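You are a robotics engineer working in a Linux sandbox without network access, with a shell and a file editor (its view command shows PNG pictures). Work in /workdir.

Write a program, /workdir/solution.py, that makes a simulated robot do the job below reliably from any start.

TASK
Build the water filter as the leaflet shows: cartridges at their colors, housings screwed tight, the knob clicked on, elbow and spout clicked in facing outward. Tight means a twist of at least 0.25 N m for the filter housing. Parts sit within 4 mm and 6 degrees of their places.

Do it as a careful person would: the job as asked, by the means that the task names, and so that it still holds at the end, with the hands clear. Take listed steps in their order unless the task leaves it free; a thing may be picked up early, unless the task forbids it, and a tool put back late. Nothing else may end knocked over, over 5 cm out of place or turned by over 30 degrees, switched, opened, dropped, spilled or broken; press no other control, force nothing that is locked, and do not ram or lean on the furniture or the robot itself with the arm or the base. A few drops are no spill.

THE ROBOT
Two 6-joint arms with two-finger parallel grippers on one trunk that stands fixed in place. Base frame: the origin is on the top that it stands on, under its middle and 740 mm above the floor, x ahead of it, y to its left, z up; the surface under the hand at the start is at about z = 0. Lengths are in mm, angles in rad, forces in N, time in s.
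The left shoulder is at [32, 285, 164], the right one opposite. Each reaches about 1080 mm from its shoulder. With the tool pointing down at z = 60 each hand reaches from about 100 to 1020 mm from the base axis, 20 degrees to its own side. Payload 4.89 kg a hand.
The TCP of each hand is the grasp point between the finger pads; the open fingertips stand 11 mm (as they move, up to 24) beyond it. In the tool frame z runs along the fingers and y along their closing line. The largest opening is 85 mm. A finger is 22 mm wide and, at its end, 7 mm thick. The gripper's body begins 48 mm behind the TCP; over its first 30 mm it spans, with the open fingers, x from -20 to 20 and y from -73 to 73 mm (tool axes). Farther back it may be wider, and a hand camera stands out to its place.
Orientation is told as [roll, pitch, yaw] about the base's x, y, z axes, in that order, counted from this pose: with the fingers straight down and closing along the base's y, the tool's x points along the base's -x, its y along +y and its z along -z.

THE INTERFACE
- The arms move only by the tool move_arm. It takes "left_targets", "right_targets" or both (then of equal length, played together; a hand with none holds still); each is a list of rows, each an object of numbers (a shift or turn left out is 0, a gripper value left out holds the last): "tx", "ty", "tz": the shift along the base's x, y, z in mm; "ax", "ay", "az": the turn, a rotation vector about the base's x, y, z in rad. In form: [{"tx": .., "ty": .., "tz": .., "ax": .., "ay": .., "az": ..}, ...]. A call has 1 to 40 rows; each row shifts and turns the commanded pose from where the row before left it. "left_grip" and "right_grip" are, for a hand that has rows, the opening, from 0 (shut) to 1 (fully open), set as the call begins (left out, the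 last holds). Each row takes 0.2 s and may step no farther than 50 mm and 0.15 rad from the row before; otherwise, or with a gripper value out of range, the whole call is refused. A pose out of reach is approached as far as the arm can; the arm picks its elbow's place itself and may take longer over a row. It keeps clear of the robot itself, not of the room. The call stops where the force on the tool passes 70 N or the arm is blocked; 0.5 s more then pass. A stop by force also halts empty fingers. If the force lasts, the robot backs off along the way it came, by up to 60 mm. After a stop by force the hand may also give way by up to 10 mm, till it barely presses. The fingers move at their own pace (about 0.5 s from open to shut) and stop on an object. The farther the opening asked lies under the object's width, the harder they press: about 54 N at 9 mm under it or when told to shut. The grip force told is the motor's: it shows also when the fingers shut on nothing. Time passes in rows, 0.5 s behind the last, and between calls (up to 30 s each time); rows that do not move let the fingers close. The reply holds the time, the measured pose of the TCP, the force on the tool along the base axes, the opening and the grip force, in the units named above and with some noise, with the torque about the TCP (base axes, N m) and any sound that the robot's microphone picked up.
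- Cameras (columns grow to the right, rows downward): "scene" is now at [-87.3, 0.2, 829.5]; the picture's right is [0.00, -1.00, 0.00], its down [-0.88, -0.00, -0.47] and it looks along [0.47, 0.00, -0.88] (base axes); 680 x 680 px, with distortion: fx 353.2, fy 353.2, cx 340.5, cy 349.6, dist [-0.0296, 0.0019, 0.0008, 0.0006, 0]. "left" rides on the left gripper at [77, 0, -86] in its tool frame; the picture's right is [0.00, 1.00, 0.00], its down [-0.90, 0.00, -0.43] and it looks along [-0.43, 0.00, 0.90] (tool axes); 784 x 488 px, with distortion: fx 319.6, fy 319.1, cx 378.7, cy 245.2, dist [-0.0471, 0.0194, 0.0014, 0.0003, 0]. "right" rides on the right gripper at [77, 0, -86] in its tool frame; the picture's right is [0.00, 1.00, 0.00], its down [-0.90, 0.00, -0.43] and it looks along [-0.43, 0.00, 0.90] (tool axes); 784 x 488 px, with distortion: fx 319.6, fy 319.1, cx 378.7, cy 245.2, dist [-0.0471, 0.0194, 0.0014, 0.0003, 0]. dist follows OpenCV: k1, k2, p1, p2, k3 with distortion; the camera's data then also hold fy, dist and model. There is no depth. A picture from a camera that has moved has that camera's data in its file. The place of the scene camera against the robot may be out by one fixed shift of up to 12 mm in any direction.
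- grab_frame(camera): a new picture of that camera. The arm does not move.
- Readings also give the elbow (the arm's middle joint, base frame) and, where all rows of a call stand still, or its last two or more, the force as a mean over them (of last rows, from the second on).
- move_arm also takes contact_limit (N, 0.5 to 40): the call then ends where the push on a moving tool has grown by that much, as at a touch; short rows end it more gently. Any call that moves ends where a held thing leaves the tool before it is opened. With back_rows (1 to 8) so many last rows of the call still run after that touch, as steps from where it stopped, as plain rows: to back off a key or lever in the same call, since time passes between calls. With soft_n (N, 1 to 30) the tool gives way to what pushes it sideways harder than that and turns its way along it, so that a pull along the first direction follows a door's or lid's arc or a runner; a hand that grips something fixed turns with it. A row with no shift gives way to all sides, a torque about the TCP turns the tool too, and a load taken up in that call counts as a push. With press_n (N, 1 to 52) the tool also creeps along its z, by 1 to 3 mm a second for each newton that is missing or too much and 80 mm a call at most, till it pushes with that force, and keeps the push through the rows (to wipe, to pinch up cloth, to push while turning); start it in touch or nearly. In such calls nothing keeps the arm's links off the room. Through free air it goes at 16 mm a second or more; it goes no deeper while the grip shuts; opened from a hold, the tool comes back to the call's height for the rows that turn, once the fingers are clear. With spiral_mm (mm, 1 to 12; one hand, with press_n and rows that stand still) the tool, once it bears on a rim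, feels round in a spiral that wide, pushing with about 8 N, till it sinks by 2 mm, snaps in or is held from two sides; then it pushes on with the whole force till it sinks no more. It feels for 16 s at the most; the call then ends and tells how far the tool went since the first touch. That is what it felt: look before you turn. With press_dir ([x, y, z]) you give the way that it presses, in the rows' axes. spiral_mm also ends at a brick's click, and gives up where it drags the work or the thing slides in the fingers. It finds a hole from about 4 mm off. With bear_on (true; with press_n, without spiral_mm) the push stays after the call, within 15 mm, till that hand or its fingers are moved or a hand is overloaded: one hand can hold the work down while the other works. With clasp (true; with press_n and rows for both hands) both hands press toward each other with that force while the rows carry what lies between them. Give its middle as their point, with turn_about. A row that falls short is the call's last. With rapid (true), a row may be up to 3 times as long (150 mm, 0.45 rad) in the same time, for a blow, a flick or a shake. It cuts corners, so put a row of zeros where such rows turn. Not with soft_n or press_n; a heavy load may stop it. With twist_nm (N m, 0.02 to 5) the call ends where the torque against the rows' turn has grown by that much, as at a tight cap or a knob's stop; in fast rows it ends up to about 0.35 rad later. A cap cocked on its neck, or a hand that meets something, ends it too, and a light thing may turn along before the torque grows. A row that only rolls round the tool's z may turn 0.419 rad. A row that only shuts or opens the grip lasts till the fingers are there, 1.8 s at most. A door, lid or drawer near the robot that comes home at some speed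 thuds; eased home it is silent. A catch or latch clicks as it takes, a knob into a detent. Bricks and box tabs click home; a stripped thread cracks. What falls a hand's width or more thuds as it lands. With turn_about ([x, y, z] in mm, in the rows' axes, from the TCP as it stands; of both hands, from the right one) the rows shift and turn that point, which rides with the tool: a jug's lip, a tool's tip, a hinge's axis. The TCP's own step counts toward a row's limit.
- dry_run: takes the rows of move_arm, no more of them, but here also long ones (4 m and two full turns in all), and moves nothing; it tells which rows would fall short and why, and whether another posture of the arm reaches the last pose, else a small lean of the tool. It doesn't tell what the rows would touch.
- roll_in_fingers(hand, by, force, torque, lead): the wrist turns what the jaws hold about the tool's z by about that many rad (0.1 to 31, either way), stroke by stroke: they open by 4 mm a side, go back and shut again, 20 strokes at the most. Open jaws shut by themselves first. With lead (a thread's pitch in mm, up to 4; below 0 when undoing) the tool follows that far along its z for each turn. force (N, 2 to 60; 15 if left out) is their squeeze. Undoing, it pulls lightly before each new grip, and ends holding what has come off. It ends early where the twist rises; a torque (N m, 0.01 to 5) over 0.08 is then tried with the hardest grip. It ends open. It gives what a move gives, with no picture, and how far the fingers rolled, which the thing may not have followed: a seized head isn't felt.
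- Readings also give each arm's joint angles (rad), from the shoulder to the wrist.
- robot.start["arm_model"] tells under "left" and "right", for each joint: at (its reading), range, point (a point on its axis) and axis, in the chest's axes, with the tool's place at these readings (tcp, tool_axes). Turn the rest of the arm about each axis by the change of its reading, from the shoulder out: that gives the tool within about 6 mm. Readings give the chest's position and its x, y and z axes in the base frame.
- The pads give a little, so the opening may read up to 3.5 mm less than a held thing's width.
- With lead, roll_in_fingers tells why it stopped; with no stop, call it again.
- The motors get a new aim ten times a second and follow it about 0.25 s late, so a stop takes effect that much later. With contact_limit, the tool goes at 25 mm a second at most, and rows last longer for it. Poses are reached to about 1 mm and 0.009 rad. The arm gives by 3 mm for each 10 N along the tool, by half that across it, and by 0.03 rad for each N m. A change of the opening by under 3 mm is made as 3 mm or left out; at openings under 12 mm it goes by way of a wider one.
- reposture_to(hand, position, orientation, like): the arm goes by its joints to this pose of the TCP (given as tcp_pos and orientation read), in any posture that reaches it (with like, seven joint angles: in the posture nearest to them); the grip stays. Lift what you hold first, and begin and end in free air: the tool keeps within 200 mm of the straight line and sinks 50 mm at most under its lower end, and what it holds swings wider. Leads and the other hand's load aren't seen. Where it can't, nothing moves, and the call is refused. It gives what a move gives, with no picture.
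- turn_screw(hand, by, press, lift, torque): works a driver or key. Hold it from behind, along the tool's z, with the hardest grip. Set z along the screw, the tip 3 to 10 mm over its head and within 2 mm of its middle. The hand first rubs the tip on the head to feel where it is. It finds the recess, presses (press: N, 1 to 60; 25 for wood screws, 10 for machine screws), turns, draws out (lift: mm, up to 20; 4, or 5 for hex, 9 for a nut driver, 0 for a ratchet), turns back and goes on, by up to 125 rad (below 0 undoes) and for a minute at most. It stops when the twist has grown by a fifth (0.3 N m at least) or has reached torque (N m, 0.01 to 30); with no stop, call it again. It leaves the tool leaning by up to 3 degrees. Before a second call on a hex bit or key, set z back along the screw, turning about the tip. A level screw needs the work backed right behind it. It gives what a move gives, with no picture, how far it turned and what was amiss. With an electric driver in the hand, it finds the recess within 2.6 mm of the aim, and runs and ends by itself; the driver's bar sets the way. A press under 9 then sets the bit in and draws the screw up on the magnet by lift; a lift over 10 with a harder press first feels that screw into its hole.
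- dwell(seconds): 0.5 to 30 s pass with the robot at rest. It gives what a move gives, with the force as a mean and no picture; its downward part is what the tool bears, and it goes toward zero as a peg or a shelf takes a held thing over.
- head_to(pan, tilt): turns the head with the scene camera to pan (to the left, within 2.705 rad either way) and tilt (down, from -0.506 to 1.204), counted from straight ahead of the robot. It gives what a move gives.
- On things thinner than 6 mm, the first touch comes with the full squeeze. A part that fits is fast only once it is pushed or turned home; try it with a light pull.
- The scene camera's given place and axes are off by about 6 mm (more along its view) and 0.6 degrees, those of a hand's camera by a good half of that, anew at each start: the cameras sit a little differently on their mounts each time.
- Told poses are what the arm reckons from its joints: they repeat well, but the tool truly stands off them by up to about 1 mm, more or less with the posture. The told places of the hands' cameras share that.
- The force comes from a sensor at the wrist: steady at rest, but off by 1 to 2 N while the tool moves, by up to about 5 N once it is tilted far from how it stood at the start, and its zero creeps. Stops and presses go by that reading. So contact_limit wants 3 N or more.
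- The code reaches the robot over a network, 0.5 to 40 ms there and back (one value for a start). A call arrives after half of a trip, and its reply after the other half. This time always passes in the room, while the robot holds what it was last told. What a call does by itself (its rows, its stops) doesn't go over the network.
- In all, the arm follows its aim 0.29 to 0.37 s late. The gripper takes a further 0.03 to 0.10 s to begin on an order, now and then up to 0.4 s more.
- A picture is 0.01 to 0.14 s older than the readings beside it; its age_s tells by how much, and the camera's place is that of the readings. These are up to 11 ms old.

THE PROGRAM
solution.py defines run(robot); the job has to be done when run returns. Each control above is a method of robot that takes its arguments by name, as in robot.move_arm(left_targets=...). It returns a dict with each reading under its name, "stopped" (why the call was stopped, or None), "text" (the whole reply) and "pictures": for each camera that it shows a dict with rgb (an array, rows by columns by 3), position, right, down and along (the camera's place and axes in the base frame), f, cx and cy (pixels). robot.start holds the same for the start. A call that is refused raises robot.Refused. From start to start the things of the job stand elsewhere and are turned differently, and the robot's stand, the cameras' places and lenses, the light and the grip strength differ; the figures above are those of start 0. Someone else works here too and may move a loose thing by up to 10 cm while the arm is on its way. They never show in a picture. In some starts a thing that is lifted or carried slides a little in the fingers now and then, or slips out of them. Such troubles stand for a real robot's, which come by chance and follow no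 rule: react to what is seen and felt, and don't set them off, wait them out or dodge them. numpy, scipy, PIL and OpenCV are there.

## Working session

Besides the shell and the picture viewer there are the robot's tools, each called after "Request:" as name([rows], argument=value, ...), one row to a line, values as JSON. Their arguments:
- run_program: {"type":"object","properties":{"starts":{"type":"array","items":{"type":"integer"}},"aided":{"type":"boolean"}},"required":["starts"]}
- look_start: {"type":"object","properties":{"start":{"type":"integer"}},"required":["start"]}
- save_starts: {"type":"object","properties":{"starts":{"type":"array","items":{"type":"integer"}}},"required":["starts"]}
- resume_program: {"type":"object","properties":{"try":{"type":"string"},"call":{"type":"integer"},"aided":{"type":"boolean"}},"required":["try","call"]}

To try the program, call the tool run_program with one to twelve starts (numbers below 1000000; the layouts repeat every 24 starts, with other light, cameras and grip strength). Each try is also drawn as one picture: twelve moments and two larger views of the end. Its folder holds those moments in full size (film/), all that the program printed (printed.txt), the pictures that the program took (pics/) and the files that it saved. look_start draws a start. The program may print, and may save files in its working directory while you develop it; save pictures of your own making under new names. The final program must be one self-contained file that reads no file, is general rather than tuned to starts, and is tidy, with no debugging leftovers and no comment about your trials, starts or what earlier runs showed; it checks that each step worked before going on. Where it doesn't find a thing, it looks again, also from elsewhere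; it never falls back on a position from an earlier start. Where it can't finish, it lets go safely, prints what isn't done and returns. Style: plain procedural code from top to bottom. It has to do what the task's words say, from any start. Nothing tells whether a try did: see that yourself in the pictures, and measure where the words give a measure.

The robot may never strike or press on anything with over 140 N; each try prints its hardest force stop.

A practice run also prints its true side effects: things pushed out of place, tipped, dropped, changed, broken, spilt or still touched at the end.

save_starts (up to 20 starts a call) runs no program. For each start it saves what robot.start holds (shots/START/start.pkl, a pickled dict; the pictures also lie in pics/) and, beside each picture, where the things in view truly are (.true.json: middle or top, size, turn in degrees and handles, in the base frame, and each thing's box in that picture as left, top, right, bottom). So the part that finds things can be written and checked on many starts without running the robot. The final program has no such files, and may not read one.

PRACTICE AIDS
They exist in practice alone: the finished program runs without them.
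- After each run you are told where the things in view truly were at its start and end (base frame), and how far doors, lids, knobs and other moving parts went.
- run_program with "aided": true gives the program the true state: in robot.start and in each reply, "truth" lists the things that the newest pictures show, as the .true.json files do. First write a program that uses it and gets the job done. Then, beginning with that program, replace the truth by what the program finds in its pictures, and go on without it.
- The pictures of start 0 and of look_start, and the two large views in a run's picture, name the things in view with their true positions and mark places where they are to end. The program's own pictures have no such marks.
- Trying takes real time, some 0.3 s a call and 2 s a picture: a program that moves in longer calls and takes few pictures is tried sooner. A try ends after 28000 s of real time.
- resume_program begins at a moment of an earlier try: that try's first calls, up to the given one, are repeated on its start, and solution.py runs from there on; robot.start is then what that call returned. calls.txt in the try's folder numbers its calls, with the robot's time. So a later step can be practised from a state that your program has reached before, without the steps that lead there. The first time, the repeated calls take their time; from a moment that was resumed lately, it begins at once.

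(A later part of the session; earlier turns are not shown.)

```bash
cd /workdir; ls; cat src/10_geometry.py src/20_shapes.py src/30_arm.py
```

```text
dev
pics
runs
shots
solution.py
src
start0
view
"""Builds the water filter in the leaflet's order: elbow, seal rings, cartridges, housings, knob, spout.

Lengths are in mm and angles in rad. A pose is a 4 x 4 matrix. A part's frame has its origin at the
middle of its foot, z up its axis and x along its nozzle or hook. All that is known about the robot
and the things on the table is kept in one dict, called job.
"""
import itertools

import cv2
import numpy as np
from scipy.spatial.transform import Rotation


# ---------------------------------------------------------------- poses

def pose(position=(0, 0, 0), turn=(0, 0, 0)):
    """The pose with this position and rotation vector."""
    frame = np.eye(4)
    frame[:3, :3] = Rotation.from_rotvec(turn).as_matrix()
    frame[:3, 3] = position
    return frame


def spin(angle):
    return pose(turn=(0, 0, angle))


def pitch(angle):
    return pose(turn=(0, angle, 0))


def shifted(frame, shift):
    moved = frame.copy()
    moved[..., :3, 3] += shift
    return moved


def raised(frame, height):
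    return shifted(frame, (0, 0, height))


def inverse(frame):
    return np.linalg.inv(frame)


def carried(frame, points):
    """Points given in a frame (or in each of several frames), in that frame's parent."""
    return np.asarray(points, float) @ np.swapaxes(frame[..., :3, :3], -1, -2) + frame[..., None, :3, 3]


def turn_between(first, second):
    return Rotation.from_matrix(second[:3, :3] @ first[:3, :3].T).as_rotvec()


def length(vectors):
    return np.sqrt(np.sum(np.square(vectors), axis=-1))


def unit(vectors):
    return vectors / np.maximum(length(vectors), 1e-9)[..., None]


def heading(vector):
    return np.arctan2(vector[1], vector[0])


def wrapped(angle):
    return (angle + np.pi) % (2 * np.pi) - np.pi


def circle(count):
    return np.arange(count) * 2 * np.pi / count


def line(first, second, step=5.0, turn=0.05):
    """Poses on the straight way from one pose to another, without the first."""
    shift, rotation = second[:3, 3] - first[:3, 3], turn_between(first, second)
    count = int(max(1, np.ceil(length(shift) / step), np.ceil(length(rotation) / turn)))
    share = np.arange(1, count + 1)[:, None] / count
    frames = np.tile(first, (count, 1, 1))
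    frames[:, :3, :3] = Rotation.from_rotvec(share * rotation).as_matrix() @ first[:3, :3]
    return shifted(frames, share * shift)


# ---------------------------------------------------------------- the shapes of the things

def turned(colour, profile, at=(0, 0, 0), axis=(0, 0, 1), bore=0.0, rims=True):
    """A round solid, from its (height, radius) profile along an axis."""
    heights, radii = np.array(profile, float).T
    return dict(colour=colour, heights=heights, radii=radii, at=np.array(at, float),
                axis=unit(np.array(axis, float)), bore=bore, rims=rims)


def block(colour, low, high):
    return dict(colour=colour, low=np.array(low, float), high=np.array(high, float))


def tube(colour, points, radius):
    return [turned(colour, [(0, radius), (length(b - a), radius)], a, b - a, rims=False)
            for a, b in zip(points, points[1:])]


def cartridge(colour):
    return [turned(colour, [(1, 18.6), (88.8, 18.6), (90, 17.4)])]


# Places on the base, whose x runs from the inlet to the outlet.
DECK, SOCKET_TOP, STEM_TOP, BOSS_TOP, PEG_TOP = 30.0, 45.0, 40.5, 49.0, 65.0
INLET, OUTLET, STEM = (-162.0, 0.0), (152.0, 24.0), (152.0, -26.0)
BOSSES = [(-100.0, 0.0), (-10.0, 0.0), (80.0, 0.0)]
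CARTRIDGES = ["white cartridge", "black cartridge", "green cartridge"]
PIN = 14.0
HOOK = np.array([(0, 0, 88)] + [(33 - 33 * np.cos(a), 0, 124 + 33 * np.sin(a)) for a in np.linspace(0, np.pi, 7)]
                + [(66, 0, 114)])

SHAPES = {
    "base": [block("white", (-184.4, -51.4, 1), (184.4, 51.4, 28.6)),
             turned("white", [(DECK, 4), (STEM_TOP, 4)], STEM + (0,))]
            + [turned("grey", [(DECK, 20.7), (46, 20.7), (BOSS_TOP, 18.5)], at + (0,)) for at in BOSSES]
            + [turned("grey", [(48, 6.5), (62.5, 6.5), (PEG_TOP, 4.5)], at + (0,)) for at in BOSSES]
            + [turned("grey", [(DECK, 12), (SOCKET_TOP, 12)], at + (0,)) for at in (INLET, OUTLET)],
    "elbow": [turned("blue", [(0, 3.5), (1.2, 4.7), (PIN + 0.5, 4.7)]),
              turned("blue", [(PIN, 11), (42.5, 11), (45, 8.5)]),
              turned("white", [(9.5, 7.1), (20.6, 7.1)], (0, 0, 33), (1, 0, 0)),
              turned("white", [(20.2, 5.3), (28.8, 4.8)], (0, 0, 33), (1, 0, 0))],
    "ring": [turned("red", [(1.2, 27), (3.8, 27)], bore=21.9)],
    "white cartridge": cartridge("white"),
    "black cartridge": cartridge("black"),
    "green cartridge": cartridge("green"),
    "housing": [turned("blue", [(0, 27.9), (16.6, 27.9)], bore=22.5),
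                turned("clear", [(16.6, 25), (92.6, 25)], rims=False),
                turned("blue", [(92.6, 26.7), (112, 26.7), (113.5, 25.2)])],
    "knob": [turned("black", [(0, 13), (20, 13), (21.5, 11.5)])],
    "spout": [turned("metal", [(0, 4.7), (PIN + 0.5, 4.7)]),
              turned("metal", [(PIN, 14), (18, 14)]),
              turned("metal", [(17.5, 9), (86, 9), (89, 4.5)])] + tube("metal", HOOK, 4.2),
    "holder": [block("wood", (-55, -26, 0), (55, 26, 22))],
    "rest": [block("wood", (-110, -11, 0), (110, 11, 12))],
}


def distance_to(solids, points, hollow=False):
    """How far points, given in a thing's frame, lie outside its solids (below 0: inside)."""
    nearest = np.full(points.shape[:-1], np.inf)
    for solid in solids:
        if "low" in solid:
            beyond = np.maximum(solid["low"] - points, points - solid["high"])
        else:
            offset = points - solid["at"]
            height = offset @ solid["axis"]
            radius = np.sqrt(np.maximum(np.sum(offset * offset, axis=-1) - height ** 2, 0))
            across = radius - np.interp(height, solid["heights"], solid["radii"])
            if hollow and solid["bore"]:
                across = np.maximum(across, solid["bore"] - radius)
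            beyond = np.stack([across, np.maximum(solid["heights"][0] - height, height - solid["heights"][-1])], -1)
        nearest = np.minimum(nearest, length(np.maximum(beyond, 0)) + np.minimum(beyond.max(axis=-1), 0))
    return nearest


# ---------------------------------------------------------------- the arms

SIDE = {"left": 1.0, "right": -1.0}
OTHER = {"left": "right", "right": "left"}
DOWN = np.diag([-1.0, 1.0, -1.0, 1.0])
UP = np.array([0.0, 0.0, 1.0])
# The left arm's measures; the right arm is its mirror image.
SHOULDER = np.array([60.0, 420.0, 164.0])
UPPER_ARM, FOREARM, WRIST_ASIDE, WRIST_AHEAD, HAND_LENGTH = 425.0, 392.0, 134.0, 100.0, 242.0
JOINT_LOW = np.array([-1.6, -1.3, 0.35, -1.05, 0.3, -3.0])
JOINT_HIGH = np.array([1.6, 1.6, 2.78, 4.6, 2.6, 3.0])
FULL_OPENING = 85.0


def joints_for(hand, tools):
    """The six joint angles for tool poses, elbow up; nan where a pose is out of reach."""
    mirror = np.array([1, SIDE[hand], 1])
    tool_x, tool_z = tools[..., :3, 0] * mirror, tools[..., :3, 2] * mirror
    wrist = tools[..., :3, 3] * mirror - SHOULDER - HAND_LENGTH * tool_z
    with np.errstate(invalid="ignore", divide="ignore"):
        bearing = np.arctan2(wrist[..., 1], wrist[..., 0]) + np.arcsin(WRIST_ASIDE / length(wrist[..., :2]))
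        ahead = np.stack([np.cos(bearing), np.sin(bearing), 0 * bearing], -1)
        aside = np.cross(UP, ahead)
        link = np.cross(tool_z, aside)
        bend = np.arctan2(length(link), -np.sum(tool_z * aside, -1))
        link = unit(link)
        end = wrist - WRIST_AHEAD * link
        out, up = np.sum(end * ahead, -1), end[..., 2]
        elbow = np.arccos((out ** 2 + up ** 2 - UPPER_ARM ** 2 - FOREARM ** 2) / (2 * UPPER_ARM * FOREARM))
        lift = np.arctan2(out, up) - np.arctan2(FOREARM * np.sin(elbow), UPPER_ARM + FOREARM * np.cos(elbow))
        nod = lift + elbow + np.arctan2(link[..., 2], np.sum(link * ahead, -1))
        roll = np.arctan2(np.sum(np.cross(tool_z, link) * tool_x, -1), -np.sum(link * tool_x, -1))
        joints = np.stack([-bearing, lift, elbow, nod, bend, roll], -1)
        joints[~np.all((joints > JOINT_LOW) & (joints < JOINT_HIGH), -1)] = np.nan
    return joints


def arm_at(hand, joints):
    """For rows of joint angles: the tool poses, and spheres (centres, radii) that fill the arm up to the hand."""
    swing, lift, elbow, nod, bend, roll = np.atleast_2d(joints).T[..., None]
    ahead = np.hstack([np.cos(swing), -np.sin(swing), 0 * swing])
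    aside = np.cross(UP, ahead)
    knee = SHOULDER + UPPER_ARM * (np.sin(lift) * ahead + np.cos(lift) * UP)
    end = knee + FOREARM * (np.sin(lift + elbow) * ahead + np.cos(lift + elbow) * UP)
    link = np.cos(lift + elbow - nod) * ahead - np.sin(lift + elbow - nod) * UP
    wrist = end - WRIST_ASIDE * aside + WRIST_AHEAD * link
    tool_z = -np.cos(bend) * aside - np.sin(bend) * np.cross(link, aside)
    tool_x = -np.cos(roll) * link + np.sin(roll) * np.cross(tool_z, link)
    mirror = np.array([1, SIDE[hand], 1])
    tools = np.tile(np.eye(4), (len(swing), 1, 1))
    tools[:, :3, 0], tools[:, :3, 2] = tool_x * mirror, tool_z * mirror
    tools[:, :3, 1] = np.cross(tools[:, :3, 2], tools[:, :3, 0])
    tools[:, :3, 3] = (wrist + HAND_LENGTH * tool_z) * mirror
    rods = [(SHOULDER - 140 * UP + 0 * aside, SHOULDER + 0 * aside, 72, 4),
            (SHOULDER - 80 * aside, SHOULDER - 185 * aside, 82, 5),
            (SHOULDER - 138 * aside, knee - 138 * aside, 58, 8),
            (knee - 150 * aside, knee, 66, 4),
            (knee, end, 46, 9),
            (end + 20 * aside, end - 100 * aside, 44, 4),
            (wrist - (WRIST_AHEAD + 20) * link, wrist - 20 * tool_z, 44, 4)]
    centres = np.concatenate([np.linspace(a, b, count, axis=1) for a, b, _, count in rods], axis=1)
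    radii = np.concatenate([np.full(count, float(radius)) for _, _, radius, count in rods])
    return tools, centres * mirror, radii


def fingertip(opening):
    """How far the fingertips stand beyond the TCP; the fingers swing on links."""
    return np.sqrt(57.5 ** 2 - (opening / 2 - 5.6) ** 2) - 32.8
```

```bash
cd /workdir; cat dev/xlib.py dev/mk.sh dev/cam.py dev/mont.py; ls runs shots/0 shots/0/pics
```

```text
import pickle
np.set_printoptions(precision=2, suppress=True, linewidth=170)
D=np.radians
S={}
def note(r):
    S['r']=r
    if 'truth' in r: S['truth']=r['truth']
    return r
def tool(h):
    r=S['r'];T=np.eye(4);T[:3,:3]=Rotation.from_euler('xyz',r[h+'_orientation']).as_matrix();T=T@DOWN;T[:3,3]=r[h+'_tcp_pos'];return T
def qs(h): return np.delete(S['r'][h+'_joint angles'],2)
def rows(h,Ts):
    out=[];a=tool(h)
    for b in Ts:
        out.append(dict(zip(('tx','ty','tz','ax','ay','az'),map(float,np.r_[b[:3,3]-a[:3,3],turn_between(a,b)]))));a=b
    return out
def rep(h,tag,T=None):
    r=S['r'];c=tool(h)
    extra=[l for l in r['text'].split('\n') if not any(l.startswith(k) for k in ('t:','left_','right_','chest','head','left joints','right joints'))]
    print(tag,'t',r['t'],c[:3,3],'' if T is None else ('err',c[:3,3]-T[:3,3],np.degrees(turn_between(T,c))),'F',r[h+'_force'],'M',r[h+'_torque'],'w',r[h+'_gripper_width'],r[h+'_finger_force'],r['stopped'] or '',extra or '')
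def follow(h,Ts,tag='',grip=None,**kw):
    R=rows(h,Ts)
    while R:
        a={h+'_targets':R[:40]};R=R[40:]
        if grip is not None: a[h+'_grip']=grip/85
        r=note(S['robot'].move_arm(**a,**kw))
        if r['stopped']: break
    if tag: rep(h,tag,Ts[-1])
    return r
def lin(h,T,tag='',step=30,turn=.1,**kw): return follow(h,line(tool(h),T,step,turn),tag,**kw)
def jgo(h,T,tag='',**kw):
    a=qs(h);b=joints_for(h,T);assert not np.isnan(b).any(),('no ik',T)
    for n in range(1,200):
        Ts=arm_at(h,np.linspace(a,b,n+1))[0]
        if all(length(x[:3,3]-y[:3,3])<42 and length(turn_between(x,y))<.13 for x,y in zip(Ts,Ts[1:])): break
    Ts[-1]=T
    return follow(h,Ts[1:],tag,**kw)
def grip(h,w,tag='grip'):
    r=note(S['robot'].move_arm(**{h+'_targets':[{}],h+'_grip':w/85}))
    if tag: rep(h,tag)
def fine(h,T,tag='fine'):
    for i in range(5):
        c=tool(h)
        if length(c[:3,3]-T[:3,3])<.45 and length(turn_between(c,T))<.005: break
        lin(h,T)
    rep(h,tag+str(i),T)
def snap(cam,name):
    r=S['robot'].grab_frame(camera=cam)
    if 'truth' in r: S['truth']=r['truth']
    pickle.dump({'pic':r['pictures'][cam],'truth':r.get('truth'),'read':{k:v for k,v in S['r'].items() if k not in('pictures','truth')}},open(name+'.pkl','wb'))
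def tr(name):
    for t in S.get('truth',[]):
        if name in t['name']: print('   truth',t['name'],t['centre'],'yaw',t['yaw'],'tilt',t['tilt'],t['foot_top_z'])
def press(h,tag,n=3,**kw):
    r=note(S['robot'].move_arm(**{h+'_targets':[{}]*n},**kw));rep(h,tag);return r
def begin(robot):
    S['robot']=robot;note(robot.start)
def frame(x,z,p):
    T=np.eye(4);z=unit(np.array(z,float));x=np.array(x,float);x=unit(x-(x@z)*z);T[:3,0]=x;T[:3,2]=z;T[:3,1]=np.cross(z,x);T[:3,3]=p;return T
def topdown(p,yaw): return pose(p,(0,0,yaw))@DOWN
def watch(h,target,dist,yaw,pit):
    T=spin(D(yaw))@pitch(-D(pit-25.5))@DOWN
    T[:3,3]=np.array(target)-dist*(T[:3,:3]@[-.4307,0,.9025])-T[:3,:3]@[77,0,-86];return T
def lying(p,head,slope,roll): return pose(p,(0,0,D(head)))@pitch(D(90+slope))@spin(D(roll))
BASE0=pose((177.3,-10.2,0),(0,0,D(88.9)))
def site(xy,z): return carried(BASE0,[xy+(z,)])[0]
cd /workdir; cat src/10* src/20* src/30* dev/xlib.py dev/$1 > solution.py
import numpy as np,cv2,pickle,json
def project(p,P):
    P=np.asarray(P,float)
    d=P-p['position']
    x=d@p['right'];y=d@p['down'];z=d@p['along']
    x=x/z;y=y/z
    k1,k2,p1,p2,k3=p['dist']
    r2=x*x+y*y
    s=1+k1*r2+k2*r2*r2+k3*r2**3
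    xd=x*s+2*p1*x*y+p2*(r2+2*x*x); yd=y*s+p1*(r2+2*y*y)+2*p2*x*y
    return np.stack([p['f']*xd+p['cx'],p['fy']*yd+p['cy']],-1)
def ray(p,uv):
    K=np.array([[p['f'],0,p['cx']],[0,p['fy'],p['cy']],[0,0,1]])
    n=cv2.undistortPointsIter(np.asarray(uv,float).reshape(-1,1,2),K,np.asarray(p['dist'],float),None,None,(3,30,1e-9)).reshape(-1,2)
    return n[:,:1]*p['right']+n[:,1:]*p['down']+p['along']
def onz(p,uv,z):
    d=ray(p,uv); return p['position']+d*((z-p['position'][2])/d[:,2])[:,None]
def warp(p,o,u,v,nu,nv):
    a,b=np.meshgrid(np.arange(nu),np.arange(nv))
    P=np.array(o)+a[...,None]*np.array(u)+b[...,None]*np.array(v)
    q=project(p,P).astype(np.float32)
    return cv2.remap(p['rgb'],q[...,0],q[...,1],cv2.INTER_CUBIC)
def start(s): return pickle.load(open(f'/workdir/shots/{s}/start.pkl','rb'))
def truth(s):
    th={}
    for c in ['scene','left','right']:
        for t in json.load(open(f'/workdir/shots/{s}/pics/000_{c}.true.json'))['things']:
            th[(t['name'],tuple(t['centre']))]=t
    return list(th.values())
import sys,pickle,cv2,numpy as np
# usage: mont.py out cols scale rot180 files...
out,cols,scale,rot=sys.argv[1],int(sys.argv[2]),float(sys.argv[3]),int(sys.argv[4])
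ims=[]
for f in sys.argv[5:]:
    im=pickle.load(open(f,'rb'))['pic']['rgb'][:,:,::-1].copy() if f.endswith('.pkl') else cv2.imread(f)
    if rot: im=im[::-1,::-1].copy()
    im=cv2.resize(im,None,fx=scale,fy=scale,interpolation=cv2.INTER_CUBIC if scale>1 else cv2.INTER_AREA)
    cv2.putText(im,f.split('/')[-1],(5,18),0,0.55,(0,255,255),1)
    ims.append(im)
H=max(i.shape[0] for i in ims);W=max(i.shape[1] for i in ims)
ims=[cv2.copyMakeBorder(i,0,H-i.shape[0],0,W-i.shape[1],0) for i in ims]
while len(ims)%cols: ims.append(np.zeros_like(ims[0]))
cv2.imwrite('/workdir/view/'+out+'.png',np.vstack([np.hstack(ims[i:i+cols]) for i in range(0,len(ims),cols)]))
runs:
002_start1
004_start0
005_start0

shots/0:
pics
start.pkl

shots/0/pics:
000_left.json
000_left.png
000_left.true.json
000_right.json
000_right.png
000_right.true.json
000_scene.json
000_scene.png
000_scene.true.json
```

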